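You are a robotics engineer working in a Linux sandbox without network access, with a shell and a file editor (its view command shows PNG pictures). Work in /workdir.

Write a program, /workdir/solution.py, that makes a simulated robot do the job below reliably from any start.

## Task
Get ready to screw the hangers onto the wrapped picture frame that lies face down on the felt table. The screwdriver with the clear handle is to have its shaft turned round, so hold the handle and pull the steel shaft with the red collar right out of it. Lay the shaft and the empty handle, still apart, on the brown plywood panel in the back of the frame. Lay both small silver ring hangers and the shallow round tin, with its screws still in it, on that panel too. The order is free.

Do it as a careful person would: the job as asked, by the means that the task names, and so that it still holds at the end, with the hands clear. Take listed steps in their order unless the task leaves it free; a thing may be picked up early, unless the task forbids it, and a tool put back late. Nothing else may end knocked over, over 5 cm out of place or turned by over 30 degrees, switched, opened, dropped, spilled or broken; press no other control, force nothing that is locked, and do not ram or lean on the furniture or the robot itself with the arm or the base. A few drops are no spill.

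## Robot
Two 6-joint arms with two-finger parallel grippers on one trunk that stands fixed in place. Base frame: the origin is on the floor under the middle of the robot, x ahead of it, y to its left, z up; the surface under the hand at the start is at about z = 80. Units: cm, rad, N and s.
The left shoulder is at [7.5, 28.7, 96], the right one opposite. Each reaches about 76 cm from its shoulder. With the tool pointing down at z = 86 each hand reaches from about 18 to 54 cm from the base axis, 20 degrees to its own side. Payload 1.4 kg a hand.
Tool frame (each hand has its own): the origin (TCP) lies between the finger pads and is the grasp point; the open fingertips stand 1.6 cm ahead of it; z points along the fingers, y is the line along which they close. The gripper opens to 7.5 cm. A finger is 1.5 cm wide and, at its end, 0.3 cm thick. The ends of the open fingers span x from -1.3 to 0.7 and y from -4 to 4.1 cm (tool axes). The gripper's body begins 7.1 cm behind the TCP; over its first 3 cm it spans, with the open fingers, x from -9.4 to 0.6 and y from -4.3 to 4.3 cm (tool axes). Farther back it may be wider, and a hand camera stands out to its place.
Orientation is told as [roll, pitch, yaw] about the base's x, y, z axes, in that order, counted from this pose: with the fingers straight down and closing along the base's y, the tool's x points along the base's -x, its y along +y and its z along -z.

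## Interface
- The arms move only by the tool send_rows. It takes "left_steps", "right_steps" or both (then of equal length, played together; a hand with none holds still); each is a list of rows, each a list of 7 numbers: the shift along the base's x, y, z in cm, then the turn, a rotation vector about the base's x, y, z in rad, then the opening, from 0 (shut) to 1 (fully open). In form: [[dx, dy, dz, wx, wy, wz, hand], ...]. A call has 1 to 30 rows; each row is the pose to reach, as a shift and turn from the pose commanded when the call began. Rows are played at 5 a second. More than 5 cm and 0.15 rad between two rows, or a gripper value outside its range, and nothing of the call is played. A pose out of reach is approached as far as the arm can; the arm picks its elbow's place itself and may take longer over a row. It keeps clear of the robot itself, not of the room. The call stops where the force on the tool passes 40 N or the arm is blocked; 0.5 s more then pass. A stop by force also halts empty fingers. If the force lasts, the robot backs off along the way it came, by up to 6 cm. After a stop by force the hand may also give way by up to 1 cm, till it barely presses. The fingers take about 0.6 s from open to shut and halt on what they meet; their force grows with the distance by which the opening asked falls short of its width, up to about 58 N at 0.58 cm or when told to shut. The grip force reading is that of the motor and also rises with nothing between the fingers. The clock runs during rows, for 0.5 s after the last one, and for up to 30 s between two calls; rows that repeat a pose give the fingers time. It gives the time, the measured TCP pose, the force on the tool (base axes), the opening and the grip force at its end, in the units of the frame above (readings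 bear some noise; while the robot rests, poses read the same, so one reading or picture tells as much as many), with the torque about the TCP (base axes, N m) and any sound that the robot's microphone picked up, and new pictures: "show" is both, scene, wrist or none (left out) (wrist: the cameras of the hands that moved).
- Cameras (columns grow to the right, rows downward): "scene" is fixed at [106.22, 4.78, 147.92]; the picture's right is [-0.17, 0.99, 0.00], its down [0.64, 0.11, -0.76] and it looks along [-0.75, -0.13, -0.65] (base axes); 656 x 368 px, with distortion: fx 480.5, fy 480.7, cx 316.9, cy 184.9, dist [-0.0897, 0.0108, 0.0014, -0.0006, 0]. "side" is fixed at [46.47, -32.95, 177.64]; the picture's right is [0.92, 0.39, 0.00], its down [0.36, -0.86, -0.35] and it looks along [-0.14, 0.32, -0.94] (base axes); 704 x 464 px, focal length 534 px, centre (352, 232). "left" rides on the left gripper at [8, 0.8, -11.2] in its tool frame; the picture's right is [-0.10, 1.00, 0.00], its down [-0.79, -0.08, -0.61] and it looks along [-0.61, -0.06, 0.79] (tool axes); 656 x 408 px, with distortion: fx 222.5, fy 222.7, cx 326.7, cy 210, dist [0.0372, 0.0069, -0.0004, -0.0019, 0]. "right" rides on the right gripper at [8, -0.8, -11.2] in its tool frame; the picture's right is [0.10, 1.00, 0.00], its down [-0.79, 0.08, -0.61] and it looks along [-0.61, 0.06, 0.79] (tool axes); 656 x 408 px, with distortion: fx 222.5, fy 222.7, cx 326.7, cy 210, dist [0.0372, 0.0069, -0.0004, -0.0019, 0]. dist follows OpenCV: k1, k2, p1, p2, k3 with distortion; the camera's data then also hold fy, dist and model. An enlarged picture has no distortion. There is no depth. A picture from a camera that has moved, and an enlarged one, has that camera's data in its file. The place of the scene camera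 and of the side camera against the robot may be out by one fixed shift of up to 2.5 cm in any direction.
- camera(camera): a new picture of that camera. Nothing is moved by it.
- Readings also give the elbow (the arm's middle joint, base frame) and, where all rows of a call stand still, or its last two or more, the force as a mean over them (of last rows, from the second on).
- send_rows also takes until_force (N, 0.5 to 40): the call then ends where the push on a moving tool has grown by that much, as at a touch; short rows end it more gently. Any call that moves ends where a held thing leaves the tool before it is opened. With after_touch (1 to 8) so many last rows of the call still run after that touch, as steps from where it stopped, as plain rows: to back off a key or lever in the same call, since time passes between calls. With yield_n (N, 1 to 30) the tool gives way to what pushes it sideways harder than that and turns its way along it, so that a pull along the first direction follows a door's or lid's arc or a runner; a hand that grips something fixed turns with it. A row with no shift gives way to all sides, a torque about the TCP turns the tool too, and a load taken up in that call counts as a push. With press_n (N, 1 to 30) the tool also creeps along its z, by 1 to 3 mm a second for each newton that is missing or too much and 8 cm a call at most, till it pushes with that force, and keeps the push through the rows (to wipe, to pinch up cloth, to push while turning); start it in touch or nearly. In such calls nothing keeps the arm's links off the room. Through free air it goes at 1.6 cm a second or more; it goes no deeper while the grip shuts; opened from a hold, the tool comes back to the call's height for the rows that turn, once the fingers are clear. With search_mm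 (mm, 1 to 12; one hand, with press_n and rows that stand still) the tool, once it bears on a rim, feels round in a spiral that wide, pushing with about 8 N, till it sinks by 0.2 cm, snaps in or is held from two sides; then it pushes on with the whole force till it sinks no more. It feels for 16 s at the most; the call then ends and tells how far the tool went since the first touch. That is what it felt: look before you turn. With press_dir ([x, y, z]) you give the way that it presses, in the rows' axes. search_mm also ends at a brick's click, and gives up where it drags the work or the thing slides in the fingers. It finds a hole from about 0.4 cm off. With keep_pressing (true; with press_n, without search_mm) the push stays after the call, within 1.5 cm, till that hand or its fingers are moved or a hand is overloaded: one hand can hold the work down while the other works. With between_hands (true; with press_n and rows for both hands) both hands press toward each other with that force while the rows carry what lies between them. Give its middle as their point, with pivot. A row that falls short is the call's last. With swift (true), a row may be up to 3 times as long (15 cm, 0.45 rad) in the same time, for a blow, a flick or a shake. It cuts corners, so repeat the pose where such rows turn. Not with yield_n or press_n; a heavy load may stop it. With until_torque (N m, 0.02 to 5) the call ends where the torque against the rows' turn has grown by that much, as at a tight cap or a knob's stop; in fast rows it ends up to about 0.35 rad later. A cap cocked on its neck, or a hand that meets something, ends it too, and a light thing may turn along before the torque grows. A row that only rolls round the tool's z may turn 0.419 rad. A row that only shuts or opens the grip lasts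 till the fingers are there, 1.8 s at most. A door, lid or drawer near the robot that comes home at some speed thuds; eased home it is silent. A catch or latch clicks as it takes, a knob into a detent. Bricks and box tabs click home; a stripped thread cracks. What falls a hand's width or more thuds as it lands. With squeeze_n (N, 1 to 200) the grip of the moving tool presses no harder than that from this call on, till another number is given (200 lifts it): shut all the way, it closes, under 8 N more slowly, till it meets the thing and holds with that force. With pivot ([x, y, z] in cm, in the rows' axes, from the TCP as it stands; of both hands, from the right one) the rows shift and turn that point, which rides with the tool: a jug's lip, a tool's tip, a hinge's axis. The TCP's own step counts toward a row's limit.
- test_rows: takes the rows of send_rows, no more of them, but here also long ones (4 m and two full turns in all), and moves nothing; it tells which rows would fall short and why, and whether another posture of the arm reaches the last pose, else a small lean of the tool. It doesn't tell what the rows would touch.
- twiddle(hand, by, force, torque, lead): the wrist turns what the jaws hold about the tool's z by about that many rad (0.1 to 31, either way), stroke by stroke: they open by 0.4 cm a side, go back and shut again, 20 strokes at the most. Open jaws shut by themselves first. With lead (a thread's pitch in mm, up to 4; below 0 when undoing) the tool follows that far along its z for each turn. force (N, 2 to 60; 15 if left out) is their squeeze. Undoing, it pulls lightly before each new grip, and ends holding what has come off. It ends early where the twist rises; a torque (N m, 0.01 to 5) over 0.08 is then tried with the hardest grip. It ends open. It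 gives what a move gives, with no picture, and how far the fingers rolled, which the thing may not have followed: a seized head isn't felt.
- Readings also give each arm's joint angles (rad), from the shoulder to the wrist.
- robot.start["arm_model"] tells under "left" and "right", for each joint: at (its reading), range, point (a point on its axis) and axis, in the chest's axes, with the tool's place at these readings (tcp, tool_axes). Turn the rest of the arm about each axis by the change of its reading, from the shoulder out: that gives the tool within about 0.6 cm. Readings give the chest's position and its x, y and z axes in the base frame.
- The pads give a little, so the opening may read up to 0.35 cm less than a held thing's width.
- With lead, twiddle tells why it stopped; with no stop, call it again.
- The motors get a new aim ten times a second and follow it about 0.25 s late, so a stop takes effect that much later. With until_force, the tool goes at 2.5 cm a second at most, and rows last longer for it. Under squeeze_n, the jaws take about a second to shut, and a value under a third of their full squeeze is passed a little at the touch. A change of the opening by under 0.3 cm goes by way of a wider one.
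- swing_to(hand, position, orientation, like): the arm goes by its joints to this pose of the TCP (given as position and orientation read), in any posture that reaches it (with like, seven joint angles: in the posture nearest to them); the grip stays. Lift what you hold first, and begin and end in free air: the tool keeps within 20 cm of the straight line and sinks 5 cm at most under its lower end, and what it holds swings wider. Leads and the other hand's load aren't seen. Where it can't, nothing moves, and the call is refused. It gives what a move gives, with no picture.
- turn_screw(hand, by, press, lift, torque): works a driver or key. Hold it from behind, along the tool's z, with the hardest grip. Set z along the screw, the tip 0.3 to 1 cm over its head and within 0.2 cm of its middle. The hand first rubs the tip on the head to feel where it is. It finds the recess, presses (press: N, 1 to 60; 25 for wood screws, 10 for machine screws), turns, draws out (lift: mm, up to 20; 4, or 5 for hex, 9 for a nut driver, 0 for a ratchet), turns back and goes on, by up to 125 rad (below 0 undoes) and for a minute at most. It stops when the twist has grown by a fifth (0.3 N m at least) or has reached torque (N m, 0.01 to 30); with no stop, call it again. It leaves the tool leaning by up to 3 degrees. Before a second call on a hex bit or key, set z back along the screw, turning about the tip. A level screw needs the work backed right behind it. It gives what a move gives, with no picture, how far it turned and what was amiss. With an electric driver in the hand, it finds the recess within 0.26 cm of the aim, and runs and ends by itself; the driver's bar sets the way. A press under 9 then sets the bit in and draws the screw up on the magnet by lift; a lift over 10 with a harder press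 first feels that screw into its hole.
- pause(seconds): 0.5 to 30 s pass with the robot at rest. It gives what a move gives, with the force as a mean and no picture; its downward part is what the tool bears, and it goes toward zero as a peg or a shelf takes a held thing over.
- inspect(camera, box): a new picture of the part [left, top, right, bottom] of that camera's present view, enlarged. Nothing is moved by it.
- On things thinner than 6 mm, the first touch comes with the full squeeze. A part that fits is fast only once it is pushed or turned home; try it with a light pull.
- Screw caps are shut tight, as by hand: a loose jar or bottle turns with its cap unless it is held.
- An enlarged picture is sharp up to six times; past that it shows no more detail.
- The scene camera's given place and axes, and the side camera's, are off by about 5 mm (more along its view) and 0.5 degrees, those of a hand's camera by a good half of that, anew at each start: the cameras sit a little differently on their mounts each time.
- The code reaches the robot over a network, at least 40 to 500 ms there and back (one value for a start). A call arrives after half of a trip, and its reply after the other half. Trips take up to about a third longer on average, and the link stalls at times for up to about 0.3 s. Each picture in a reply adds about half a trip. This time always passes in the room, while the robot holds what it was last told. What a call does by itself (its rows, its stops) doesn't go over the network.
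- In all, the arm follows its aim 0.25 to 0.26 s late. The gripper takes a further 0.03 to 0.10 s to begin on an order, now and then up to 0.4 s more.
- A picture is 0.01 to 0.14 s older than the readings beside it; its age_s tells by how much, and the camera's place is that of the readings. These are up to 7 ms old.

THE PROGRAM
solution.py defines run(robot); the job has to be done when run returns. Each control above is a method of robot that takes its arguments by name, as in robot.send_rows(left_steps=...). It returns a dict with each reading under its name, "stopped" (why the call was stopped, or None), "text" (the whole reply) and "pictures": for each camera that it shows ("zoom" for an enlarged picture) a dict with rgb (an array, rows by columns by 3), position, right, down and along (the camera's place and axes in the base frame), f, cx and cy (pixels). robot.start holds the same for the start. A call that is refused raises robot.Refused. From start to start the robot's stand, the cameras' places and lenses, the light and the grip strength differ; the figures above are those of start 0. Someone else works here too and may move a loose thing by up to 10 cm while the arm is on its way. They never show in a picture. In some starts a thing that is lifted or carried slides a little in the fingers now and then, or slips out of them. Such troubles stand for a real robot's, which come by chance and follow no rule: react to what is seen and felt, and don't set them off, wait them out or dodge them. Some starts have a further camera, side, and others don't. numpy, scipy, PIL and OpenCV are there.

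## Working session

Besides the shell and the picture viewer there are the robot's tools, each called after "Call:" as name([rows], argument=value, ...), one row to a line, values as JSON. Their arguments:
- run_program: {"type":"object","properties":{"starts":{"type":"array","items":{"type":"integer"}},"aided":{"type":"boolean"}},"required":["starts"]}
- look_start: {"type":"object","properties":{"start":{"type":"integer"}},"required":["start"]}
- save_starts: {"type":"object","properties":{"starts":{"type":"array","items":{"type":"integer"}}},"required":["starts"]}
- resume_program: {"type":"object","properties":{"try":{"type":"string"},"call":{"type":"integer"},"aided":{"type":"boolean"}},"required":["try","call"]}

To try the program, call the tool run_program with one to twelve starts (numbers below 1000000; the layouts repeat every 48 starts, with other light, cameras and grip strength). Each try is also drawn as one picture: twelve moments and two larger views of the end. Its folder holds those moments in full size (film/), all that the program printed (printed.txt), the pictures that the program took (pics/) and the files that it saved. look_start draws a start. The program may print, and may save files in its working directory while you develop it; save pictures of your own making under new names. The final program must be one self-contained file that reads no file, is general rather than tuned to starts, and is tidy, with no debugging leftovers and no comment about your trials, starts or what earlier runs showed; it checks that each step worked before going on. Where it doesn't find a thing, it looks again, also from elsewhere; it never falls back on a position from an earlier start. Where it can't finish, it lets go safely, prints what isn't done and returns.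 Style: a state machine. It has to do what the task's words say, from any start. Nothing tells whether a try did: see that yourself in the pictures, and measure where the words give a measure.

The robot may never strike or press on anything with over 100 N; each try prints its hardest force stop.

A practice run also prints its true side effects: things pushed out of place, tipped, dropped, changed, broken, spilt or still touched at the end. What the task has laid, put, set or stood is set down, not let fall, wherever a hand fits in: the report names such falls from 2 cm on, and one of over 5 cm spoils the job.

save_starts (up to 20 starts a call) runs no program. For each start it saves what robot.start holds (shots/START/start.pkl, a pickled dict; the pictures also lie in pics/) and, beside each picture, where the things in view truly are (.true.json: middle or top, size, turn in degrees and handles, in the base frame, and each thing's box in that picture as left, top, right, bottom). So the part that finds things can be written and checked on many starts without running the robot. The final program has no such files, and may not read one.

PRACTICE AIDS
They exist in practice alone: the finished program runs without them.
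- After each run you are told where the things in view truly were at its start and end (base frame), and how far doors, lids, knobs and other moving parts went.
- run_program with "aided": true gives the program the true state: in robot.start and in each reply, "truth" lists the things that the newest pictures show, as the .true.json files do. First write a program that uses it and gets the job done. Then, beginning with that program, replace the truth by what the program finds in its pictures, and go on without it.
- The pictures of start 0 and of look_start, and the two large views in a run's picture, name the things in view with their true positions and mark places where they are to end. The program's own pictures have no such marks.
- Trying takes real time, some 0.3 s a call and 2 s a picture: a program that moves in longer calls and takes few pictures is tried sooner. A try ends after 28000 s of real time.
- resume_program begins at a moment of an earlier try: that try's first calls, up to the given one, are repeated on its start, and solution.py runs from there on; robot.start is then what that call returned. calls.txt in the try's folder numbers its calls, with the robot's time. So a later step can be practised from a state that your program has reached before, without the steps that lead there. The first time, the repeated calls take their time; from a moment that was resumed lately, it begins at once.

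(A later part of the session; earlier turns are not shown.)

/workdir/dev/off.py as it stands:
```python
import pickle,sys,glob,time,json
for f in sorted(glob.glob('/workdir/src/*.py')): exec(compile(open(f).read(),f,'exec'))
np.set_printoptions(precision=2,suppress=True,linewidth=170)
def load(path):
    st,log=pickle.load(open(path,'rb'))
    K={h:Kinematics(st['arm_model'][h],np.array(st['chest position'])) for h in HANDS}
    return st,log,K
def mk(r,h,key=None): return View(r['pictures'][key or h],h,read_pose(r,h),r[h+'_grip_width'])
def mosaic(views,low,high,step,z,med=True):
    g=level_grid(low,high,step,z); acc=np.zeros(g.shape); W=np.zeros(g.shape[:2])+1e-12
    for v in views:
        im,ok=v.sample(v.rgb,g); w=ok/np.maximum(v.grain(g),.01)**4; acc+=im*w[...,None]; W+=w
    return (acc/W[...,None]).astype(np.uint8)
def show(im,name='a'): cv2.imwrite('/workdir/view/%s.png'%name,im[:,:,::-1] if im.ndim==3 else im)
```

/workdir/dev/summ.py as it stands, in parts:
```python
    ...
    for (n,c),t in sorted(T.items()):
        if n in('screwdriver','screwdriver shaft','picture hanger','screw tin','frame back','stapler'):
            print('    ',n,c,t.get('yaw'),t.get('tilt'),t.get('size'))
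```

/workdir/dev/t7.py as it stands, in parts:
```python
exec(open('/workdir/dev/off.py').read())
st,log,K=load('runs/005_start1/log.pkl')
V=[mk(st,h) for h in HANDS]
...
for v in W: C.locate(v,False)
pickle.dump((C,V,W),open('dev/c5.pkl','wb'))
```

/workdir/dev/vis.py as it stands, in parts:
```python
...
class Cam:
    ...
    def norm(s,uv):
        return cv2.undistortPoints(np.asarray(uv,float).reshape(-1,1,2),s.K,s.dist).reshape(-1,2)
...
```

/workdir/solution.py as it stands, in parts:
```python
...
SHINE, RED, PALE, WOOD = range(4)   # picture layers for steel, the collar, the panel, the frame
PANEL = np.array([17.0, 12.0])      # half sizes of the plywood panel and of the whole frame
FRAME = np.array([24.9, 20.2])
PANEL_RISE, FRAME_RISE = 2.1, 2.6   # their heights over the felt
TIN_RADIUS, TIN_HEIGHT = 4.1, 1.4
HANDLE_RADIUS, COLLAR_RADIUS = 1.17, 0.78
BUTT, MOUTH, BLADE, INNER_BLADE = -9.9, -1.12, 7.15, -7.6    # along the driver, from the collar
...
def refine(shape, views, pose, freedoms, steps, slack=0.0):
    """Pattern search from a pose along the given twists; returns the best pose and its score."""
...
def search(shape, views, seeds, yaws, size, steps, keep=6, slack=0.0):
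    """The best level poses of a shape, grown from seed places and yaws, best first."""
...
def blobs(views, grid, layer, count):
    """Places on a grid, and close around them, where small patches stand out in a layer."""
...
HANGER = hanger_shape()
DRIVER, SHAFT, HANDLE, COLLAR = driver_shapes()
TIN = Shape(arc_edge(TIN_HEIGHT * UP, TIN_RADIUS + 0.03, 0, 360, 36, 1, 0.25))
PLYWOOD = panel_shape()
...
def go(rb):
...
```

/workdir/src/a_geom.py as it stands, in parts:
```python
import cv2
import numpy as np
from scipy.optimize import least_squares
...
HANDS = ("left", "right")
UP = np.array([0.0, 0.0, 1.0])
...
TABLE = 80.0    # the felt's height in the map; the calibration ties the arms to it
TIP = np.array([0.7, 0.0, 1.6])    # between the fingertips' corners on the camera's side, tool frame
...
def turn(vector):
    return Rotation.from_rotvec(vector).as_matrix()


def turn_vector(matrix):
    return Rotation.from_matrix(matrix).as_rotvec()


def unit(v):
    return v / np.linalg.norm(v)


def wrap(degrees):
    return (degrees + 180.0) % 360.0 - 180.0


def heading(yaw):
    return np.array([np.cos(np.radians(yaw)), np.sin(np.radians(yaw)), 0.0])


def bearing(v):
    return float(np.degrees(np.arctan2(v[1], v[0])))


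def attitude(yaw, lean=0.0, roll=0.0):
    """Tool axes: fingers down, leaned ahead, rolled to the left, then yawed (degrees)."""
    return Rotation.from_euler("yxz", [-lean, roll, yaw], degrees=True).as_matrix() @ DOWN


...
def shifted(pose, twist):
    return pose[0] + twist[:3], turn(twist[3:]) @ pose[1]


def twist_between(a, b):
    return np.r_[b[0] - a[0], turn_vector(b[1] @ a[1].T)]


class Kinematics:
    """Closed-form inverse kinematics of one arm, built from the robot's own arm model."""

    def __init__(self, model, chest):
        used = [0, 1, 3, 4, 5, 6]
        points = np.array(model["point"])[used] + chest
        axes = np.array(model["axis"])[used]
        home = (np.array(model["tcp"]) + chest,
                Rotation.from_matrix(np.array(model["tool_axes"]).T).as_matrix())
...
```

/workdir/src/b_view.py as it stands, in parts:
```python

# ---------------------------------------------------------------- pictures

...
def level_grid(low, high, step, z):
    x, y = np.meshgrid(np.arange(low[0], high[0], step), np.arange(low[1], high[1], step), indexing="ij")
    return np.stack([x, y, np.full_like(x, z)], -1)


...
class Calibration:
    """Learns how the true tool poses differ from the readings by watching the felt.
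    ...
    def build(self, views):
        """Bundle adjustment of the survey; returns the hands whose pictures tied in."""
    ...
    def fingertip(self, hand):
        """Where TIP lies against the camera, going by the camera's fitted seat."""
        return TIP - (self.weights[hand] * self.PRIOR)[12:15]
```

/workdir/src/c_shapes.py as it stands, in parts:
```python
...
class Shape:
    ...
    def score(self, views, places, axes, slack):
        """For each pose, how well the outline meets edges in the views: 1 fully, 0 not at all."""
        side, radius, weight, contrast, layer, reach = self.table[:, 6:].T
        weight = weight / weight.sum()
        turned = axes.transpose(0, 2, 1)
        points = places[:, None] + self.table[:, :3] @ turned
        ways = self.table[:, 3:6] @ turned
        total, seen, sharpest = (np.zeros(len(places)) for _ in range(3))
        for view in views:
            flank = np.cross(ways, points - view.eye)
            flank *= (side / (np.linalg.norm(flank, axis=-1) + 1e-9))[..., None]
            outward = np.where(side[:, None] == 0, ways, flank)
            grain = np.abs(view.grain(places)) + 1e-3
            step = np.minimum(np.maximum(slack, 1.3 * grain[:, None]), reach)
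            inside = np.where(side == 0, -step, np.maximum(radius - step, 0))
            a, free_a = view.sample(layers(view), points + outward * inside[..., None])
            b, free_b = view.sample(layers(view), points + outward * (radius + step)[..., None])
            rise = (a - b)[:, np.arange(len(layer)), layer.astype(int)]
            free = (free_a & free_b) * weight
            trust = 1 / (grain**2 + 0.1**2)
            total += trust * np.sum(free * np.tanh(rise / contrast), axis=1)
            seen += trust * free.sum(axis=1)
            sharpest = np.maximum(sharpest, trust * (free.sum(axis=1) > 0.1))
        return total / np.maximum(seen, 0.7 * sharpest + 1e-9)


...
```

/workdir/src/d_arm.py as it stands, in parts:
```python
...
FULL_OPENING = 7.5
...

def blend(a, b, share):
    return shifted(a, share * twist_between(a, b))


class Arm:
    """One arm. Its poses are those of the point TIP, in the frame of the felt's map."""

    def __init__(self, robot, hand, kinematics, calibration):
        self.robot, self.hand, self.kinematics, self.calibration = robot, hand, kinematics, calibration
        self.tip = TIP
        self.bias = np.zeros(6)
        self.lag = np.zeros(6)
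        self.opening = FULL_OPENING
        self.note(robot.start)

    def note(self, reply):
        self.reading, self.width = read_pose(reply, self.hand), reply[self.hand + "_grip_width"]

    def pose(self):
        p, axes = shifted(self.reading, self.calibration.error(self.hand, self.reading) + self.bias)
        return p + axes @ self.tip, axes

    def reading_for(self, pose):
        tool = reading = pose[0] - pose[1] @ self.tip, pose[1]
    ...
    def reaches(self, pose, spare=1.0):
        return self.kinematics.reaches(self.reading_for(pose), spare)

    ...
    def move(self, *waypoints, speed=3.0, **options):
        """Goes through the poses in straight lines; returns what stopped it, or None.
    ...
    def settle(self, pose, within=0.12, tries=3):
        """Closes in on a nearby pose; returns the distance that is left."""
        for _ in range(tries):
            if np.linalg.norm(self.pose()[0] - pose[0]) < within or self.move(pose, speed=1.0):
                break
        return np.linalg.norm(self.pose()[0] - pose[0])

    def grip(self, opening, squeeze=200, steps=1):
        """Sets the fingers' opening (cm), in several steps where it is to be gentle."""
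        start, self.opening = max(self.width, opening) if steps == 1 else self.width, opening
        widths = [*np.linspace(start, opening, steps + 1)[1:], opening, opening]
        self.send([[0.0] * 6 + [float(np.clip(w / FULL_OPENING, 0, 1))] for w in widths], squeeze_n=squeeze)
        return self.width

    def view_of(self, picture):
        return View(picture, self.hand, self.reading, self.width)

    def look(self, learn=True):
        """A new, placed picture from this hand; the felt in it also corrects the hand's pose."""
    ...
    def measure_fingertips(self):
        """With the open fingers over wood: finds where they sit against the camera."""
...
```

View /workdir/view/a.png

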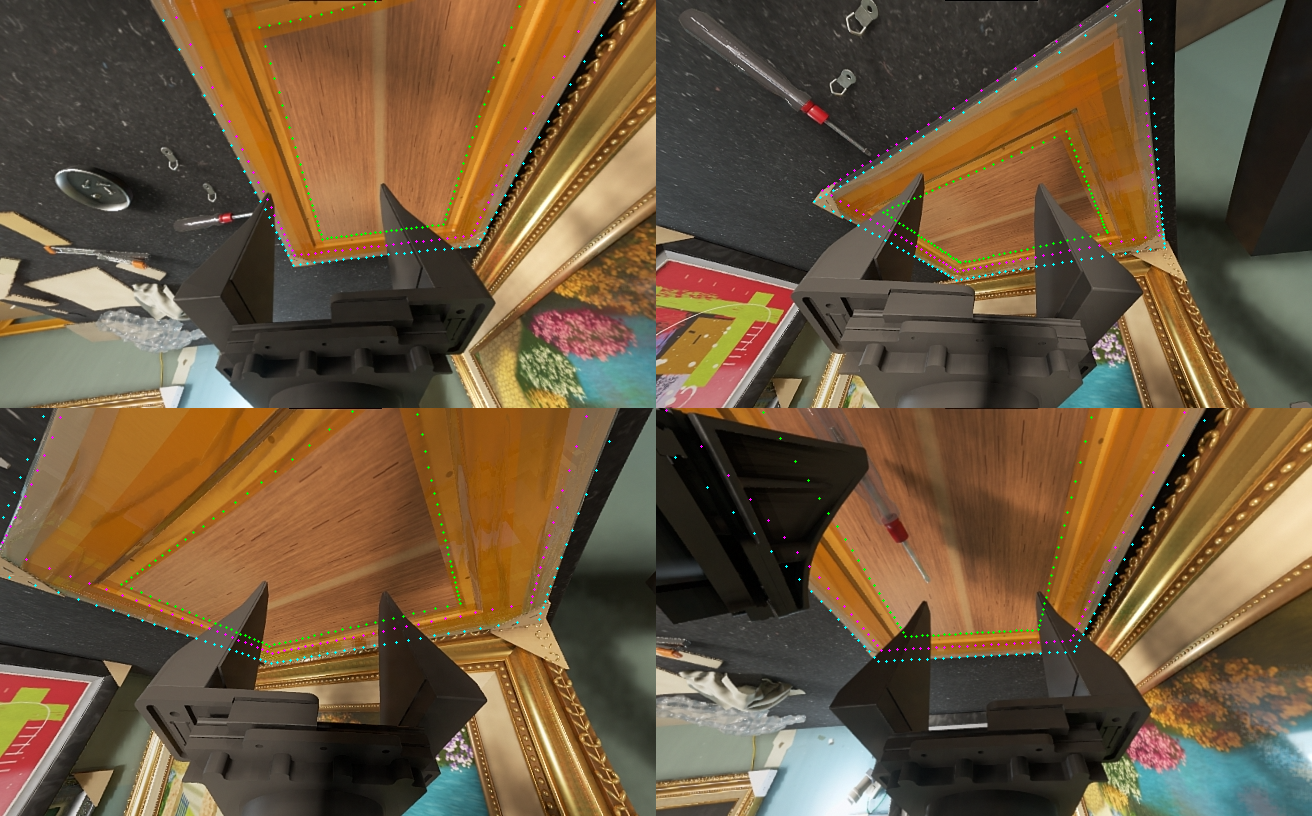

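```bash
cd /workdir; python - <<'E'
import re
p='src/b_view.py'; s=open(p).read()
s=s.replace("return np.stack([x, y, np.full_like(x, z)], -1)","return np.stack([x, y, np.full(x.shape, float(z))], -1)")
open(p,'w').write(s)
p='src/a_geom.py'; s=open(p).read()
s=s.replace("import cv2\n","from dataclasses import dataclass\n\nimport cv2\n",1)
s=s.replace('''class Kinematics:''','''def blend(a, b, share):
    return shifted(a, share * twist_between(a, b))


def raised(pose, height):
    return pose[0] + height * UP, pose[1]


def compose(a, b):
    return a[0] + a[1] @ b[0], a[1] @ b[1]


def relative(a, b):
    """The pose b as seen from the pose a."""
    return a[1].T @ (b[0] - a[0]), a[1].T @ b[1]


def spacing(a, b):
    """Distance as seen from above."""
    return np.linalg.norm((a - b)[..., :2], axis=-1)


class Kinematics:''')
open(p,'w').write(s)
p='src/d_arm.py'; s=open(p).read()
s=s.replace('''def blend(a, b, share):
    return shifted(a, share * twist_between(a, b))


''','')
s=s.replace("        self.opening = FULL_OPENING\n        self.note","        self.opening = FULL_OPENING\n        self.load = None\n        self.note")
open(p,'w').write(s)
E
cat > src/e_scene.py <<'E'


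# ---------------------------------------------------------------- the things and where they lie

@dataclass
class Kind:
    """What is known of one sort of thing. Lengths run along the thing's own x."""
    shape: Shape
    sure: float             # the score from which a match counts
    size: float             # reach of the outline from the origin; 0 where a turn changes nothing
    layer: object           # the picture layer in which it stands out as a small patch, or None
    rise: float             # heights of the origin and of the top when it lies
    top: float
    discs: list             # the footprint, as (x, radius)
    pinch: tuple            # where the fingertips go: along it, back, to either side, over the ground
    turns: tuple            # yaws of the hand against the thing, with what each costs
    opening: float
    widths: tuple           # the grip's width when it is held
    squeeze: float
    spot: tuple             # where on the panel it is best laid


def rod_discs(start, end, radius):
    return [(x, radius) for x in np.linspace(start, end, int((end - start) / 1.2) + 2)]


HANDLE_DISCS = rod_discs(BUTT + 1, MOUTH - 1, 1.3)
HANGER_KIND = Kind(HANGER, sure=0.68, size=1.2, layer=SHINE, rise=0.0, top=1.45,
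                   discs=[(-0.4, 0.8), (0.5, 0.7), (1.3, 0.9)], pinch=(1.55, 0.25, 0.0, 0.15),
                   turns=[(a + b, abs(b) / 10) for a in (0, 180) for b in (0, -15, 15, -30, 30)],
                   opening=3.2, widths=(0.6, 2.2), squeeze=20, spot=(-9.5, -8.0))
TIN_KIND = Kind(TIN, sure=0.62, size=0.0, layer=None, rise=0.0, top=TIN_HEIGHT,
                discs=[(0.0, TIN_RADIUS + 0.05)], pinch=(0.0, 0.3, TIN_RADIUS - 0.05, 0.35),
                turns=[(a, 0) for a in range(0, 360, 15)],
                opening=1.8, widths=(-1.0, 0.7), squeeze=200, spot=(-10.0, 0.5))
DRIVER_KIND = Kind(DRIVER, sure=0.66, size=5.0, layer=RED, rise=1.15, top=2.35,
                   discs=HANDLE_DISCS + rod_discs(-0.3, BLADE - 0.6, 0.8), pinch=(-6.7, 0.0, 0.0, 0.1),
                   turns=[(0, 0)], opening=4.2, widths=(1.7, 2.7), squeeze=200, spot=(-4.0, -5.0))
HANDLE_KIND = Kind(HANDLE, sure=0.5, size=5.0, layer=None, rise=HANDLE_RADIUS, top=2.35,
                   discs=HANDLE_DISCS, pinch=(-6.2, 0.0, 0.0, 0.1), turns=[(0, 0), (180, 0)],
                   opening=4.2, widths=(1.7, 2.7), squeeze=200, spot=(2.0, -7.5))
SHAFT_KIND = Kind(SHAFT, sure=0.6, size=5.0, layer=RED, rise=COLLAR_RADIUS, top=1.6,
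                  discs=rod_discs(INNER_BLADE + 0.6, BLADE - 0.6, 0.8), pinch=(0.0, 0.0, 0.0, 0.1),
                  turns=[(0, 0), (180, 0)], opening=3.4, widths=(0.2, 1.9), squeeze=200, spot=(4.0, 6.0))


class Thing:
    def __init__(self, name, kind):
        self.name, self.kind = name, kind
        self.pose = None
        self.tries = 0

    def discs(self, pose):
        """Centres and radii of the footprint at a pose."""
        x, radii = np.array(self.kind.discs).T
        return pose[0] + x[:, None] * pose[1][:, 0], radii

    def middle(self):
        return self.discs(self.pose)[0].mean(axis=0)

    def gap(self, points):
        centres, radii = self.discs(self.pose)
        return np.min(spacing(points[..., None, :], centres) - radii, axis=-1)


@dataclass
class Load:
    """A held thing, its pose against the hand, and the lean of the hand at which it is level."""
    thing: Thing
    seat: tuple
    lean: float

    def body(self):
        centres, radii = self.thing.discs(self.seat)
        return np.c_[centres, radii, np.minimum(radii, self.thing.kind.rise)]


def gripper_body(opening):
    """The gripper as rows of (place against TIP, radius, depth below that place)."""
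    fingers = [(x, side * (opening / 2 + y), 1.6 - 8.2 * t, 0.1, 0.0)
               for t in (0, 0.1, 0.2, 0.35, 0.6, 1) for x in (0.7, -0.6 - 4.4 * t)
               for y in (0, 0.35 + 3.2 * t) for side in (-1, 1)]
    rest = [(8.0, 0, -11.2, 2.0, 1.8)] + [(x, y, -7.1, 1.0, 0.0) for x in (-9, 0.6) for y in (-4.5, 0, 4.5)]
    return np.array(fingers + rest) - np.r_[TIP, 0, 0]


LEANS = (32, 24, 12, 0)


class Scene:
    """The frame and the things around it; plans where hands and loads can go."""

    def __init__(self, panel):
        self.panel = panel
        self.things = [Thing("screwdriver", DRIVER_KIND), Thing("tin", TIN_KIND),
                       Thing("first hanger", HANGER_KIND), Thing("second hanger", HANGER_KIND)]

    def at(self, x, y, z=0.0):
        return self.panel[0] + self.panel[1] @ [x, y, z]

    def inset(self, points, half):
        """How far points lie inside a rectangle around the panel's middle."""
        return np.min(half - np.abs((points - self.panel[0]) @ self.panel[1])[..., :2], axis=-1)

    def ground(self, points, pad=0.0):
        border = np.where(self.inset(points, FRAME) > -pad, FRAME_RISE, 0.0)
        return TABLE + np.where(self.inset(points, PANEL) > pad, PANEL_RISE, border)

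    def others(self, thing):
        return [other for other in self.things if other is not thing and other.pose]

    def done(self, thing):
        if thing.pose is None or thing.kind is DRIVER_KIND:
            return False
        centres, radii = thing.discs(thing.pose)
        return bool(np.all(self.inset(centres, PANEL) > radii - 0.3))

    def laid(self, thing, pose):
        """The pose in which the thing comes to lie if it is put down from the given one."""
        floor = self.ground(thing.discs(pose)[0].mean(axis=0))
        return np.r_[pose[0][:2], floor + thing.kind.rise], turn(np.radians(bearing(pose[1][:, 0])) * UP)

    def track(self, thing, views, near=None):
        """Looks for the thing close to where it is thought to lie; tells whether it is there."""
        kind, (place, axes) = thing.kind, near or thing.pose
        seeds = place + level_grid((-1.2, -1.2), (1.21, 1.21), 0.3, 0.0).reshape(-1, 3)
        yaws = bearing(axes[:, 0]) + (np.linspace(-1, 1, 7) / kind.size * 55 if kind.size else np.zeros(1))
        return self.accept(thing, search(kind.shape, views, seeds, yaws, kind.size, (0.25, 0.12, 0.06, 0.03), 2))

    def find(self, thing, views, low, high):
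        """Looks for the thing all over a rectangle of the table; tells whether it was found."""
        kind = thing.kind
        grid = level_grid(low, high, 0.5 if kind.layer is None else 0.15, 0.0)
        grid[..., 2] = self.ground(grid) + kind.rise
        seeds = grid.reshape(-1, 3) if kind.layer is None else blobs(views, grid, kind.layer, int(30 / kind.size))
        yaws = np.arange(0.0, 360.0, max(18 / kind.size, 6) if kind.size else 360)
        return self.accept(thing, search(kind.shape, views, seeds, yaws, kind.size, (0.25, 0.12, 0.06), 8))

    def accept(self, thing, matches):
        for pose, score in matches:
            centres = thing.discs(pose)[0]
            if score > thing.kind.sure and all(np.mean(o.gap(centres) < 0) < 0.4 for o in self.others(thing)):
                thing.pose = pose
                return True
        return False

    def headroom(self, pose, body, pad, ignore=None):
        """How far a body that rides with the hand stays over all that lies under it."""
        points, pads = pose[0] + body[:, :3] @ pose[1].T, body[:, 3] + pad
        below = self.ground(points, pads)
        for other in self.others(ignore):
            top = other.pose[0][2] - other.kind.rise + other.kind.top
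            below = np.where(other.gap(points) < pads, np.maximum(below, top), below)
        return np.min(points[:, 2] - body[:, 4] - below)

    def route(self, start, goal, body, clearance):
        """Poses that lead from above the start to above the goal, as low as the clearance allows."""
        way = twist_between(start, goal)
        count = int(max(np.linalg.norm(way[:2]) / 2, np.linalg.norm(way[3:]) / 0.1)) + 1
        poses = [blend(start, goal, k / count) for k in range(count + 1)]
        z = np.array([pose[0][2] for pose in poses])
        least = z + [max(0, clearance - self.headroom(pose, body, 1.6)) for pose in poses]
        steps = np.arange(count + 1)
        heights = np.max(least - 1.0 * np.abs(steps[:, None] - steps), axis=1)
        return [raised(pose, rise) for pose, rise in zip(poses, heights - z)]

    def holds(self, thing, arm):
        """The poses in which this arm can pinch the thing, with their leans; the best first."""
        kind, (place, axes) = thing.kind, thing.pose
        along, back, aside, height = kind.pinch
        point, floor = place + along * axes[:, 0], place[2] - kind.rise
        natural = bearing(point - arm.kinematics.base)
        rolls = range(-35, 36, 5) if kind.rise else [0]
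        ways = [(cost + abs(wrap(yaw - natural)) / 40 + abs(roll) / 8 + (LEANS[0] - lean) / 6, yaw, lean, roll, side)
                for yaw, cost in ((bearing(axes[:, 0]) + a, cost) for a, cost in kind.turns)
                for lean in LEANS for roll in rolls for side in ((-1, 1) if aside else (0,))]
        body = gripper_body(kind.opening)
        for _, yaw, lean, roll, side in sorted(ways):
            z = height + (kind.rise + 0.2) * abs(np.sin(np.radians(roll)))
            across = side * aside + (kind.rise - z) * np.tan(np.radians(roll))
            tip = np.r_[point[:2], floor + z] - back * heading(yaw) + across * heading(yaw + 90)
            pose = tip, attitude(yaw, lean, roll)
            if arm.reaches(pose, 1.2) and arm.reaches(raised(pose, 5), 0.5) \
                    and self.headroom(pose, body, 0.25, thing) > -0.6:
                yield pose, lean

    def berth(self, arm, load):
        """The pose in which this arm lays its load on a free part of the panel, or None."""
        thing, level = load.thing, attitude(0, load.lean)
        centres, radii = thing.discs(compose((np.zeros(3), level), load.seat))
        height = max(0.1, thing.kind.rise - centres[:, 2].min())
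        tips = self.panel[0] + level_grid(-PANEL, PANEL, 0.75, height).reshape(-1, 3) @ self.panel[1].T
        tips = tips[spacing(tips, arm.kinematics.base) < 66]
        offsets = np.tile([0.0, -15, 15, -30, 30], len(tips))
        tips = np.repeat(tips, 5, axis=0)
        yaws = np.array([bearing(v) for v in tips - arm.kinematics.base]) + offsets
        points = tips[:, None] + centres @ turn(np.radians(yaws)[:, None] * UP).transpose(0, 2, 1)
        room = np.min(np.min([self.inset(points, PANEL)] + [o.gap(points) for o in self.others(thing)], axis=0)
                      - radii, axis=1)
        costs = spacing(points.mean(axis=1), self.at(*thing.kind.spot)) + 5 * np.maximum(0, 2 - room) + abs(offsets) / 20
        body = gripper_body(thing.kind.opening)
        for k in np.argsort(costs):
            pose = tips[k], attitude(yaws[k], load.lean)
            if room[k] > 0.6 and arm.reaches(pose, 1.2) and self.headroom(pose, body, 0.6, thing) > -0.1:
                return pose
        return None
E
cat > src/f_job.py <<'E'


# ---------------------------------------------------------------- the job

REST = {"left": ((22, 30, 102), (0, 15)), "right": ((24, -36, 101), (0, 15))}
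SURVEY = {      # places and attitudes from which the hand cameras overlook the table
    "left": [((42, 4, 92), (0, 15, -40)), ((42, -4, 93), (-75, 20, 15)), ((40, 2, 95), (-50, 15)),
             ((40, 16, 98), (0, 5))],
    "right": [((33, -32, 97), (-15, 5)), ((44, -28, 95), (40, 10)), ((52, -18, 93), (90, 15, -15)),
              ((46, -14, 94), (0, 10)), ((38, -12, 94), (-10, 15, 35)), ((36, -12, 98), (20, 5)),
              ((37, 2, 95), (50, 15))]}
WORK_AREA = np.array([[22.0, -45.0], [76.0, 42.0]])
MOST_TRIES = 8


class Job:
    """The state machine: every state is a method that returns the next state."""

    def __init__(self, robot):
        self.robot = robot
        chest = np.array(robot.start["chest position"])
        kinematics = {hand: Kinematics(robot.start["arm_model"][hand], chest) for hand in HANDS}
        self.calibration = Calibration(kinematics)
        self.arms = self.left, self.right = [Arm(robot, hand, kinematics[hand], self.calibration) for hand in HANDS]
        self.views = [arm.view_of(robot.start["pictures"][arm.hand]) for arm in self.arms]
        self.scene = self.arm = self.thing = self.hold = self.lean = None
        self.surveys = 0

    def run(self):
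        state = self.survey
        while state:
            state = state()

    # ---- movements that several states use

    def travel(self, arm, goal):
        """Takes a hand to a pose over all obstacles: high if it is empty, low if it carries."""
        arm.bias = np.zeros(6)
        body = gripper_body(arm.opening)
        if arm.load:
            route = self.scene.route(arm.pose(), goal, np.vstack([body, arm.load.body()]), 1.1)
            return arm.move(*route, goal, speed=1.5)
        return arm.move(*self.scene.route(arm.pose(), goal, body, 3.5), goal)

    def rest(self, arm):
        place, angles = REST[arm.hand]
        goal = np.array(place, float), attitude(*angles)
        if np.linalg.norm(arm.pose()[0] - goal[0]) > 3 and not arm.load:
            self.travel(arm, goal) if self.scene else arm.move(goal)

    def use(self, arm):
        """Makes this the working arm and gets the other one out of its way."""
        self.arm = arm
        self.rest(self.left if arm is self.right else self.right)

    def by_nearness(self, point):
        return sorted(self.arms, key=lambda arm: spacing(point, arm.kinematics.base))

    def overlook(self, arm, point, height=9.0, swing=0.0):
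        """A picture of the surroundings of a point, from as near as the arm can get."""
        natural = bearing(point - arm.kinematics.base)
        above = np.r_[point[:2], self.scene.ground(point) + height]
        for back in range(3, 30, 3):
            for lean in (5, 15, 25, 32):
                pose = above - back * heading(natural), attitude(natural + swing, lean)
                if arm.reaches(pose):
                    self.use(arm)
                    self.travel(arm, pose)
                    return arm.look()
        return None

    # ---- states: getting to know the table

    def survey(self):
        """Pictures from both hands; the felt in them shows where the hands really are."""
        self.surveys += 1
        if self.surveys > 3:
            return self.finish
        shift = (self.surveys - 1) * np.array([-1.5, -2.0, 1.0])
        for arm in self.arms:
            self.use(arm)
            for place, angles in SURVEY[arm.hand]:
                arm.move((place + shift, attitude(*angles)))
                self.views.append(arm.look(learn=False))
        tied = self.calibration.build(self.views)
        return self.find_panel if all(tied.count(hand) >= 3 for hand in HANDS) else self.survey

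    def find_panel(self):
        seeds = level_grid((30, -10), (66, 40), 2, TABLE + PANEL_RISE).reshape(-1, 3)
        matches = search(PLYWOOD, self.views, seeds, np.arange(-40, 41, 8.0), 15, (1, 0.5, 0.25, 0.12), 2, 0.35)
        if not matches or matches[0][1] < 0.45:
            return self.survey
        self.scene = Scene(matches[0][0])
        return self.find_things

    def find_things(self):
        """First places for all things, and the fingertips' true seats, seen against the panel."""
        views = [view for view in self.views if view.hand == "right"]
        for thing in self.scene.things:
            self.scene.find(thing, views, WORK_AREA[0], (WORK_AREA[1, 0], self.scene.at(0, -FRAME[1])[1] + 2))
        for arm in self.arms:
            arm.tip = self.calibration.fingertip(arm.hand)
        self.travel(self.right, (self.scene.at(-10, -7, 7), attitude(50, 25)))
        self.right.measure_fingertips()
        return self.choose

    def choose(self):
        """What is held is laid down first; then comes the next thing that is not on the panel."""
        for arm in self.arms:
            if arm.load:
                self.arm, self.thing = arm, arm.load.thing
                return self.carry
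        for thing in self.scene.things:
            if thing.tries < MOST_TRIES and not self.scene.done(thing):
                self.thing = thing
                thing.tries += 1
                return self.approach if thing.pose else self.seek
        return self.review

    def seek(self):
        """Looks for a missing thing: around its last place first, then over the whole table."""
        thing = self.thing
        stops = [np.array([x, y, TABLE]) for y in (-32, -18, -4, 10, 26) for x in (40, 56)]
        if thing.pose:
            last = thing.middle()
            around = [last + 7 * heading(angle) for angle in (180, 270, 0, 90)]
            stops = [last, *around] + sorted(stops, key=lambda stop: spacing(stop, last))
        thing.pose = None
        for stop in stops:
            view = self.overlook(self.by_nearness(stop)[0], stop, 11.0, 25.0 * (thing.tries % 3 - 1))
            if view and self.scene.find(thing, [view], np.maximum(stop[:2] - 14, WORK_AREA[0]),
                                        np.minimum(stop[:2] + 14, WORK_AREA[1])):
                return self.choose
        thing.tries += 2
        return self.choose

    # ---- states: moving one thing

    def plan_hold(self):
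        """The best arm and pinch from which the thing can also be laid on the panel."""
        thing = self.thing
        for arm in [self.right] if thing.kind is DRIVER_KIND else self.by_nearness(thing.middle()):
            for pose, lean in self.scene.holds(thing, arm):
                if thing.kind is DRIVER_KIND or self.scene.berth(arm, Load(thing, relative(pose, thing.pose), lean)):
                    self.use(arm)
                    self.hold, self.lean = relative(thing.pose, pose), lean
                    return True
        return False

    def sight(self):
        """Checks the thing's place with the working hand; returns how far it was off, or None."""
        before = self.thing.pose[0]
        if self.scene.track(self.thing, [self.arm.look()]):
            return spacing(before, self.thing.pose[0])
        return None

    def approach(self):
        """Hovers over the thing till a picture from there agrees with the aim."""
        if not self.plan_hold():
            return self.seek
        self.arm.opening = self.thing.kind.opening
        self.travel(self.arm, raised(compose(self.thing.pose, self.hold), 4.0))
        off = self.sight()
        if off is None:
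            return self.seek
        if self.scene.done(self.thing) or off > 1.0:
            return self.choose
        return self.grasp

    def grasp(self):
        arm, thing, kind = self.arm, self.thing, self.thing.kind
        goal = compose(thing.pose, self.hold)
        arm.settle(raised(goal, kind.top + 0.5), 0.25, 2)
        stop = arm.move(goal, speed=0.7)
        if stop or self.sight() is None:
            return self.back_off
        goal = compose(thing.pose, self.hold)
        if arm.settle(goal, 0.25, 2) > 0.7:
            return self.back_off
        seat = relative(arm.pose(), thing.pose)
        if not kind.widths[0] < arm.grip(0, kind.squeeze, 3) < kind.widths[1]:
            return self.back_off
        arm.load, thing.pose = Load(thing, seat, self.lean), None
        return self.lift

    def back_off(self):
        self.arm.grip(self.thing.kind.opening)
        self.arm.move(raised(self.arm.pose(), 5.0), speed=1.5)
        return self.seek

    def holding(self, arm, stop=None):
        """Whether the hand still has its load, by the robot's report and the grip's width."""
        low, high = arm.load.thing.kind.widths
        return low < arm.width < high and not (stop and "left the" in stop)

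    def lift(self):
        arm = self.arm
        stop = arm.move(raised(arm.pose(), 1.8), speed=0.7)
        arm.look(learn=False)
        if not self.holding(arm, stop):
            return self.lost
        return self.present if self.thing.kind is DRIVER_KIND else self.carry

    def lost(self):
        """The load is gone: it is to be sought below where the hand is."""
        arm, thing = self.arm, self.arm.load.thing
        thing.pose = self.scene.laid(thing, compose(arm.pose(), arm.load.seat))
        self.thing, arm.load = thing, None
        return self.back_off

    def carry(self):
        arm = self.arm
        self.hold = self.scene.berth(arm, arm.load)
        if self.hold is None:
            return self.finish
        stop = self.travel(arm, raised(self.hold, 1.2))
        arm.look(learn=False)
        return self.set_down if self.holding(arm, stop) else self.lost

    def set_down(self):
        """Lowers the load till it bears on the panel, opens slowly and looks at the result."""
        arm, thing = self.arm, self.thing
        arm.settle(raised(self.hold, 1.2), 0.4, 2)
        arm.move(raised(self.hold, -0.25), speed=0.4)
        thing.pose, arm.load = self.scene.laid(thing, compose(arm.pose(), arm.load.seat)), None
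        arm.grip(arm.width + 0.7, steps=3)
        arm.grip(min(arm.width + 1.0, thing.kind.opening), steps=2)
        arm.move(raised(arm.pose(), 4.5), speed=1.2)
        self.sight()
        self.rest(self.left)
        return self.choose

    # ---- states: taking the screwdriver apart

    def present(self):
        """The right hand holds the screwdriver low over the panel, rolled to make room for the left."""
        arm = self.right
        axes = attitude(8, arm.load.lean, 45)
        stop = self.travel(arm, (self.scene.at(-4.3, -4.2, 3.9) - axes @ arm.load.seat[0], axes))
        return self.reach_for_shaft if self.holding(arm, stop) else self.lost

    @staticmethod
    def shaft_hold(driver, short=0.0):
        """The left hand's pose on the steel in front of the collar, or that far short of it."""
        axis = driver[1][:, 0]
        axes = turn(np.cross(heading(bearing(axis)), axis)) @ attitude(bearing(axis), 15, -45)
        inward = unit(axes[:, 2] - axis * (axes[:, 2] @ axis))
        return driver[0] + 2.6 * axis + (1.2 - short) * inward, axes

    def reach_for_shaft(self):
        """The left hand sees the collar from two sides and pinches the steel in front of it."""
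        left, right = self.left, self.right
        driver = compose(right.pose(), right.load.seat)
        left.opening = FULL_OPENING
        self.travel(left, (self.scene.at(-4, 3, 11), attitude(0, 15)))
        left.measure_fingertips()
        views = [left.look(learn=False)]
        left.opening = 3.2
        left.move(self.shaft_hold(driver, 9.0), self.shaft_hold(driver, 5.0))
        views.append(left.look(learn=False))
        axes = driver[1]
        freedoms = [np.r_[axes[:, k], 0, 0, 0] for k in range(3)] + [np.r_[0, 0, 0, axes[:, k] / 6] for k in (1, 2)]
        driver, score = refine(COLLAR, views, driver, freedoms, (0.5, 0.4, 0.3, 0.2, 0.2, 0.1, 0.1, 0.05))
        left.move(self.shaft_hold(driver, 3.0), speed=1.0)
        left.move(self.shaft_hold(driver), speed=0.8)
        left.settle(self.shaft_hold(driver), 0.3, 2)
        seat = relative(left.pose(), driver)
        if not 0.25 < left.grip(0, steps=3) < 0.9:
            return self.finish
        left.load = Load(Thing("shaft", SHAFT_KIND), seat, 15)
        return self.pull

    def pull(self):
        """The hands part along the shaft till they are farther apart than it sticks in the handle."""
        left, right = self.left, self.right
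        axis = compose(left.pose(), left.load.seat)[1][:, 0]
        start = (left.reading[0] - right.reading[0]) @ axis
        steps = np.outer([0.8, 1.6, 2.4], np.r_[axis, 0, 0, 0, 0])
        for _ in range(8):
            reply = self.robot.send_rows(left_steps=steps.tolist(), right_steps=(-0.25 * steps).tolist())
            for arm in self.arms:
                arm.note(reply)
            if (left.reading[0] - right.reading[0]) @ axis - start > MOUTH - INNER_BLADE + 3:
                break
        right.load.thing = Thing("handle", HANDLE_KIND)
        self.scene.things[:1] = [left.load.thing, right.load.thing]
        left.look(learn=False)
        return self.choose

    # ---- states: the end

    def review(self):
        """A last look at every thing on the panel; what is not there any more is sought."""
        views = []
        for thing in filter(self.scene.done, self.scene.things):
            if not (views and self.scene.track(thing, views[-1:])):
                views.append(self.overlook(self.by_nearness(thing.middle())[0], thing.middle()))
                self.scene.track(thing, views[-1:])
        return self.finish

    def finish(self):
        for arm in self.arms:
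            self.rest(arm)
        undone = [thing.name for thing in self.scene.things if not self.scene.done(thing)]
        print("Not done: " + ", ".join(undone) if undone else "Done.")
        return None


def run(robot):
    Job(robot).run()
E
cat > dev/wrap.py <<'E'


import pickle as _pk, time as _time, traceback as _tb
class Rec:
    """dev only: records every call"""
    def __init__(s,robot): s._r=robot; s.start=robot.start; s.Refused=robot.Refused; s.log=[]; s.tag=''; s.out=open('trace.txt','w'); s.states=[]
    def __getattr__(s,n):
        def f(**k):
            r=getattr(s._r,n)(**k); d=dict(r); d['args']=k; d['call']=n; s.log.append((s.tag,d))
            if n=='send_rows':
                for h in HANDS:
                    if h+'_steps' in k: s.say('  #%d'%len(s.log),h[0],'t',r['time'],'n',len(k[h+'_steps']),r[h+'_position'],'F',r[h+'_ft_force'],'w',r[h+'_grip_width'],r[h+'_grasp_force'],('STOP '+r['stopped']) if r['stopped'] else '',*['!!'+l for l in r['text'].split('\n') if 'reach' in l or 'sound' in l or 'heard' in l])
            else: s.say('  #%d'%len(s.log),n,k.get('camera'))
            return r
        return f
    def say(s,*a): print(*a,file=s.out,flush=True)
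np.set_printoptions(precision=2,suppress=True,linewidth=170)
def run(robot):
    rb=Rec(robot); G=globals(); placed={}
    def patch(o,n,after):
        f=getattr(o,n) if not isinstance(o,dict) else o[n]
        def g(*a,**k):
            t=_time.process_time(); r=f(*a,**k); after(r,_time.process_time()-t,*a); return r
        if isinstance(o,dict): o[n]=g
        else: setattr(o,n,g)
    ps=lambda p:'%s y%.0f'%(p[0],bearing(p[1][:,0]))
    patch(Scene,'accept',lambda r,t,s,th,m: rb.say('    SEE',th.name,r,*['%.2f@%s'%(sc,ps(p)) for p,sc in m[:3]]))
    patch(Scene,'berth',lambda r,t,s,arm,l: rb.say('    berth',l.thing.name,l.lean,r and (r[0],round(bearing(r[1][:,1])-90)),'%.1fs'%t))
    patch(Arm,'settle',lambda r,t,s,p,*a: rb.say('    settle',s.pose()[0]-p[0]))
    patch(Arm,'measure_fingertips',lambda r,t,s: rb.say('    tip',s.tip,s.calibration.fingertip(s.hand)))
    patch(Arm,'look',lambda r,t,s: placed.__setitem__(len(rb.log),(r.pose,s.tip,s.load and (s.load.thing.name,s.load.seat,s.load.lean))))
    patch(G,'refine',lambda r,t,sh,v,p,fr,*a: len(fr)>3 and rb.say('    FIT %.2f'%r[1],r[0][0]-p[0],'deg',np.degrees(turn_vector(r[0][1]@p[1].T))))
    patch(Calibration,'build',lambda r,t,*a: rb.say('    tied',r.count('left'),r.count('right'),'%.1fs'%t))
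    job=Job(rb); state=job.survey
    try:
        n=0
        while state:
            rb.tag=state.__name__; rb.say(rb.tag.upper(),job.thing and job.thing.name,job.arm and job.arm.hand,job.arm and job.arm.pose()[0]); rb.states.append(rb.tag)
            state=state(); n+=1
            if rb.tag=='find_panel' and job.scene: rb.say('    panel',ps(job.scene.panel))
            if len(rb.log)>900: print('dev: too long'); break
    except Exception:
        rb.say(_tb.format_exc()); print('EXC',_tb.format_exc()[-400:])
    finally:
        odd=[s for s in rb.states if s in ('seek','lost','back_off')]
        if odd: print(*odd)
        _pk.dump((rb.start,rb.log),open('log.pkl','wb'))
        _pk.dump((placed,job.scene and job.scene.panel),open('placed.pkl','wb'))
E
cat > build.sh <<'E'
#!/bin/sh
cd /workdir
if [ "$1" = final ]; then cat src/*.py > solution.py; else cat src/*.py dev/wrap.py > solution.py; fi
python -c "import solution"
E
chmod +x build.sh; ./build.sh
cat > dev/t9.py <<'E'
exec(open('/workdir/dev/off.py').read())
C,V,W=pickle.load(open('dev/c5.pkl','rb'))
st,log,K=load('runs/005_start1/log.pkl')
class RB: start=st
L,R=[Arm(RB,h,K[h],C) for h in HANDS]
S=Scene((np.array([50.6,22,82.1]),np.eye(3)))
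RV=[v for v in V if v.hand=='right']
for th in S.things:
    t=time.time(); print(th.name,S.find(th,RV,WORK_AREA[0],(76,4)),th.pose and th.pose[0],time.time()-t)
for th in S.things:
    t=time.time(); pose,lean=next(S.holds(th,R)); print(th.name,pose[0],lean,bearing(pose[1][:,1])-90,pose[1][2,1])
    if th.kind is DRIVER_KIND: th.kind=HANDLE_KIND
    ld=Load(th,relative(pose,th.pose),lean); b=S.berth(R,ld); th.pose=None
    rt=S.route(raised(pose,1.8),raised(b,1.2),np.vstack([gripper_body(1),ld.body()]),1.1)
    print('  ',np.array([p[0][2] for p in rt]),all(R.reaches(p,0) for p in rt))
    th.pose=S.laid(th,compose(b,ld.seat)); print('   berth',b[0],bearing(b[1][:,1])-90,th.middle()-S.panel[0],S.done(th),time.time()-t)
E
python dev/t9.py
```

```text
screwdriver True [58.39 -6.82 81.15] 2.218865156173706
tin True [ 48.25 -23.06  80.  ] 1.1288015842437744
first hanger True [ 21.44 -29.58  80.  ] 2.1729519367218018
second hanger True [52.04 -7.02 80.  ] 1.9657888412475586
screwdriver [ 58.39 -13.52  80.22] 32 89.312450645843 -0.08715574274765822
   [82.02 82.11 82.78 82.79 82.9  83.9  83.92 83.93 83.94 83.95 83.95 83.95 83.95 83.94 83.94 83.94 83.53] True
   berth [46.35 15.25 82.33] 48.28249534144828 [-3.46 -5.86  1.17] True 0.18074512481689453
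tin [ 49.01 -27.05  80.35] 32 15.0 0.0
   [82.15 82.22 82.28 82.35 82.41 82.48 82.54 82.9  82.9  83.05 84.05 84.05 84.05 84.05 84.05 84.9  85.9  85.9  85.9  85.9  85.9  85.9  85.9  84.9 ] True
   berth [42.6  17.5  82.45] 37.39063345342855 [-10.22  -1.1    0.  ] True 0.07279300689697266
first hanger [ 20.64 -27.97  80.15] 32 -63.54084409738354 2.7755575615628914e-17
   [81.95 82.02 82.08 82.15 82.21 82.28 82.34 82.41 82.47 82.54 82.6  82.67 82.73 82.8  82.86 82.93 83.85 83.85 83.85 83.85 83.85 83.85 83.85 83.45] True
   berth [39.6  12.25 82.25] 51.51255920593482 [-10.17  -8.71   0.  ] True 0.038565874099731445
second hanger [53.34 -7.02 80.15] 32 0.0 0.0
   [81.95 82.06 82.16 82.85 83.85 83.85 83.85 83.85 83.85 83.85 83.85 84.8  84.8  84.8  83.91] True
   berth [36.6  15.25 82.25] 70.9376227697465 [-14.27  -7.54   0.  ] True 0.03156280517578125
```

```bash
cd /workdir; cat > dev/t10.py <<'E'
exec(open('/workdir/dev/off.py').read())
C,V,W=pickle.load(open('dev/c5.pkl','rb'))
S=Scene((np.array([50.6,22,82.1]),np.eye(3)))
RV=[v for v in V if v.hand=='right']
S.accept=lambda th,m:[print(th.name,'%.2f'%s,p[0],round(bearing(p[1][:,0]))) for p,s in m[:5]]
for th in S.things[:3]: S.find(th,RV,WORK_AREA[0],(76,4))
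show(mosaic(V,(14,-55),(82,48),0.1,80))
E
python dev/t10.py
```

```text
screwdriver 0.95 [58.39 -6.82 81.15] 89
screwdriver 0.67 [58.07 -7.01 81.15] -83
screwdriver 0.42 [ 68.74 -31.29  81.15] -131
screwdriver 0.41 [ 67.55 -30.97  81.15] 56
screwdriver 0.40 [58.57 -6.14 81.15] 5
tin 0.92 [ 48.25 -23.06  80.  ] 0
tin 0.51 [ 69.69 -34.37  80.  ] 0
tin 0.37 [ 67.   -34.87  80.  ] 0
tin 0.34 [ 70.44 -37.56  80.  ] 0
tin 0.31 [ 71.88 -36.81  80.  ] 0
first hanger 1.00 [ 21.44 -29.58  80.  ] 116
first hanger 0.99 [ 21.25 -29.16  80.  ] -78
first hanger 0.99 [52.04 -7.02 80.  ] 0
first hanger 0.99 [44.93 -8.89 80.  ] 0
first hanger 0.52 [52.29 -7.02 80.  ] -180
```

View /workdir/view/a.png

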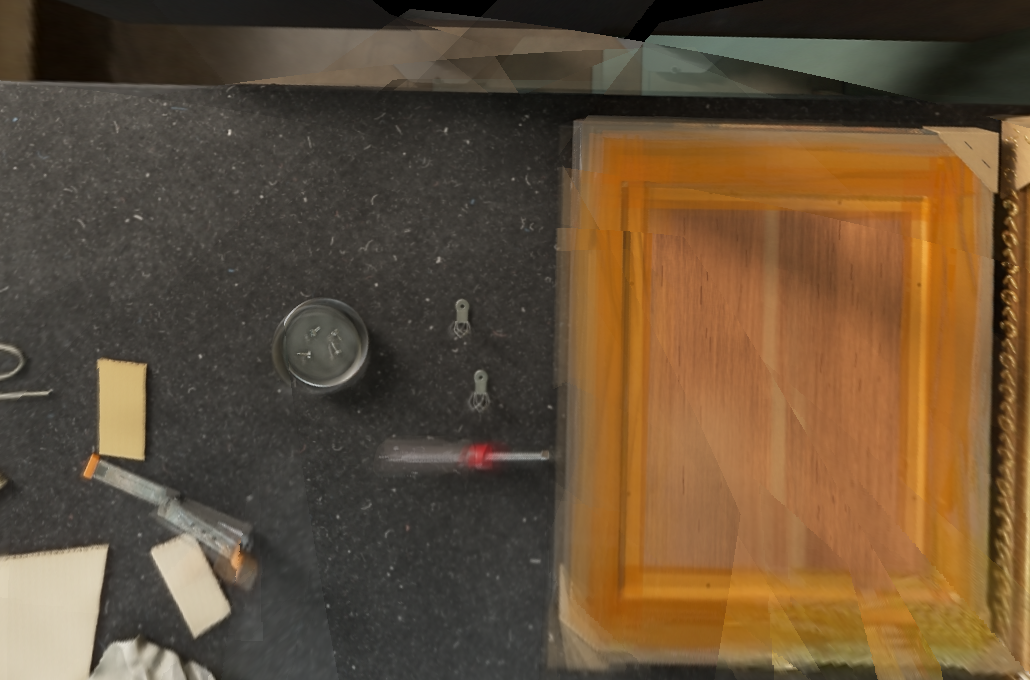

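```bash
cd /workdir; python - <<'E'
p='src/c_shapes.py'; s=open(p).read()
s=s.replace("total, seen, sharpest = (np.zeros(len(places)) for _ in range(3))","total, seen, sharpest, fullest = (np.zeros(len(places)) for _ in range(4))")
s=s.replace("""        return total / np.maximum(seen, 0.7 * sharpest + 1e-9)""","""            fullest = np.maximum(fullest, free.sum(axis=1))
        return total / np.maximum(seen, 0.7 * sharpest + 1e-9) * np.minimum(1, fullest / 0.4)""")
open(p,'w').write(s)
p='src/e_scene.py'; s=open(p).read()
a=s.index("    def route("); b=s.index("    def holds(")
s=s[:a]+'''    def route(self, start, goal, body, clearance, bows=(0,)):
        """Poses from above the start to above the goal, bowed sideways where that keeps them lower."""
        way = twist_between(start, goal)
        steps = np.arange(int(max(np.linalg.norm(way[:2]) / 2, np.linalg.norm(way[3:]) / 0.1)) + 2)
        sideways = np.r_[np.cross(UP, way[:3]), 0, 0, 0]
        routes = []
        for bow in bows:
            poses = [shifted(start, t * way + bow * 4 * t * (1 - t) * sideways) for t in steps / steps[-1]]
            z = np.array([pose[0][2] for pose in poses])
            least = z + [max(0, clearance - self.headroom(pose, body, 1.4)) for pose in poses]
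            heights = np.max(least - 1.0 * np.abs(steps[:, None] - steps), axis=1)
            routes.append((heights.max() + 2 * abs(bow), [raised(*entry) for entry in zip(poses, heights - z)]))
        return min(routes, key=lambda entry: entry[0])[1]

'''+s[b:]
open(p,'w').write(s)
p='src/f_job.py'; s=open(p).read()
s=s.replace("""            route = self.scene.route(arm.pose(), goal, np.vstack([body, arm.load.body()]), 1.1)
""","""            body = np.vstack([body, arm.load.body()])
            route = self.scene.route(arm.pose(), goal, body, 1.1, (0, 0.08, -0.08, 0.16, -0.16))
""")
open(p,'w').write(s)
E
sed -i 's/,1.1)$/,1.1,(0,.08,-.08,.16,-.16))/' dev/t9.py; python dev/t9.py; ./build.sh
```

```text
screwdriver True [58.39 -6.82 81.15] 1.7748091220855713
tin True [ 48.25 -23.06  80.  ] 0.9358906745910645
first hanger True [52.04 -7.02 80.  ] 1.9840812683105469
second hanger True [44.93 -8.89 80.  ] 2.0028443336486816
screwdriver [ 58.39 -13.52  80.22] 32 89.312450645843 -0.08715574274765822
   [82.02 82.11 82.21 82.79 82.9  83.9  83.92 83.93 83.94 83.95 83.95 83.95 83.95 83.94 83.94 83.94 83.53] True
   berth [46.35 15.25 82.33] 48.28249534144828 [-3.46 -5.86  1.17] True 0.17185735702514648
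tin [ 49.01 -27.05  80.35] 32 15.0 0.0
   [82.15 82.22 82.28 82.35 82.41 82.9  82.9  82.9  82.9  82.9  83.05 84.05 84.05 84.05 84.05 84.9  85.9  85.9  85.9  85.9  85.9  85.9  85.9  84.9 ] True
   berth [42.6  17.5  82.45] 37.39063345342855 [-10.22  -1.1    0.  ] True 0.08104538917541504
first hanger [53.34 -7.02 80.15] 32 0.0 0.0
   [81.95 82.07 82.18 82.3  82.85 83.85 83.85 83.85 83.85 83.85 83.85 83.85 83.85 83.45] True
   berth [40.35 13.75 82.25] 36.86938252194166 [-10.92  -8.75   0.  ] True 0.03210616111755371
second hanger [46.23 -8.89 80.15] 32 0.0 0.0
   [81.95 82.06 82.16 82.27 82.85 83.85 83.85 83.85 83.85 83.85 83.85 84.8  84.8  84.8  84.75] True
   berth [36.6  16.   82.25] 56.37320139119865 [-14.46  -6.69   0.  ] True 0.03975725173950195
```

Call:
run_program(starts=[1])

```text
start 1: the program ran to its end; ended at 284 s after 158 calls; force stops 0; side effects: none; picture: runs/006_start1/film.png
truly, at the start (base frame, cm): screwdriver middle [57.9, -11.4, 81.2], turned 3.0 degrees; frame back top [50.0, 22.5, 82.1], turned -90.0 degrees; picture hanger middle [51.9, -6.0, 80.7], turned 0.0 degrees; picture hanger middle [44.9, -8.0, 80.7], turned 0.0 degrees; screw tin middle [48.0, -22.0, 80.7], turned -90.0 degrees; wrapped picture frame middle [50.0, 22.5, 81.3], turned -90.0 degrees; screwdriver shaft middle [57.8, -6.0, 81.1], turned 3.0 degrees; cardboard strip middle [54.9, -41.5, 80.1], turned -90.0 degrees; stapler handle middle [66.0, -30.9, 82.2], turned to -0.0 degrees (shut 0.0, open 8.0); stapler middle [65.3, -32.6, 80.5], turned 68.0 degrees
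truly, at the end (base frame, cm): screwdriver middle [45.5, 17.7, 83.3], turned 144.0 degrees; frame back top [50.0, 22.5, 82.1], turned -90.0 degrees; picture hanger middle [35.6, 16.0, 82.8], turned 72.0 degrees; picture hanger middle [39.3, 14.7, 82.8], turned 67.0 degrees; screw tin middle [39.8, 22.3, 82.8], turned -70.0 degrees; wood screw middle [38.6, 23.3, 82.8], turned -30.0 degrees; wood screw middle [39.8, 23.5, 82.8], turned 123.0 degrees; wood screw middle [38.9, 21.1, 82.8], turned 47.0 degrees; wood screw middle [41.5, 20.9, 82.8], turned -158.0 degrees; wrapped picture frame middle [50.0, 22.5, 81.3], turned -90.0 degrees; cardboard strip middle [54.9, -41.5, 80.1], turned -90.0 degrees; screwdriver shaft middle [53.6, 28.7, 82.9], turned -96.0 degrees; stapler base middle [61.7, -41.5, 80.2], turned to 0.1 degrees (shut 170.0, open 0.0); hanging cord middle [52.2, -61.7, 80.2]
truly, parts that move: stapler handle turns from 0 (shut) to 8 (open) degrees: -0 at the start, -0 to -0 on the way, -0 at the end; stapler base turns from 170 (shut) to 0 (open) degrees: 0.1 at the start, 0.1 to 0.1 on the way, 0.1 at the end
Done.
back_off seek back_off seek back_off seek
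```

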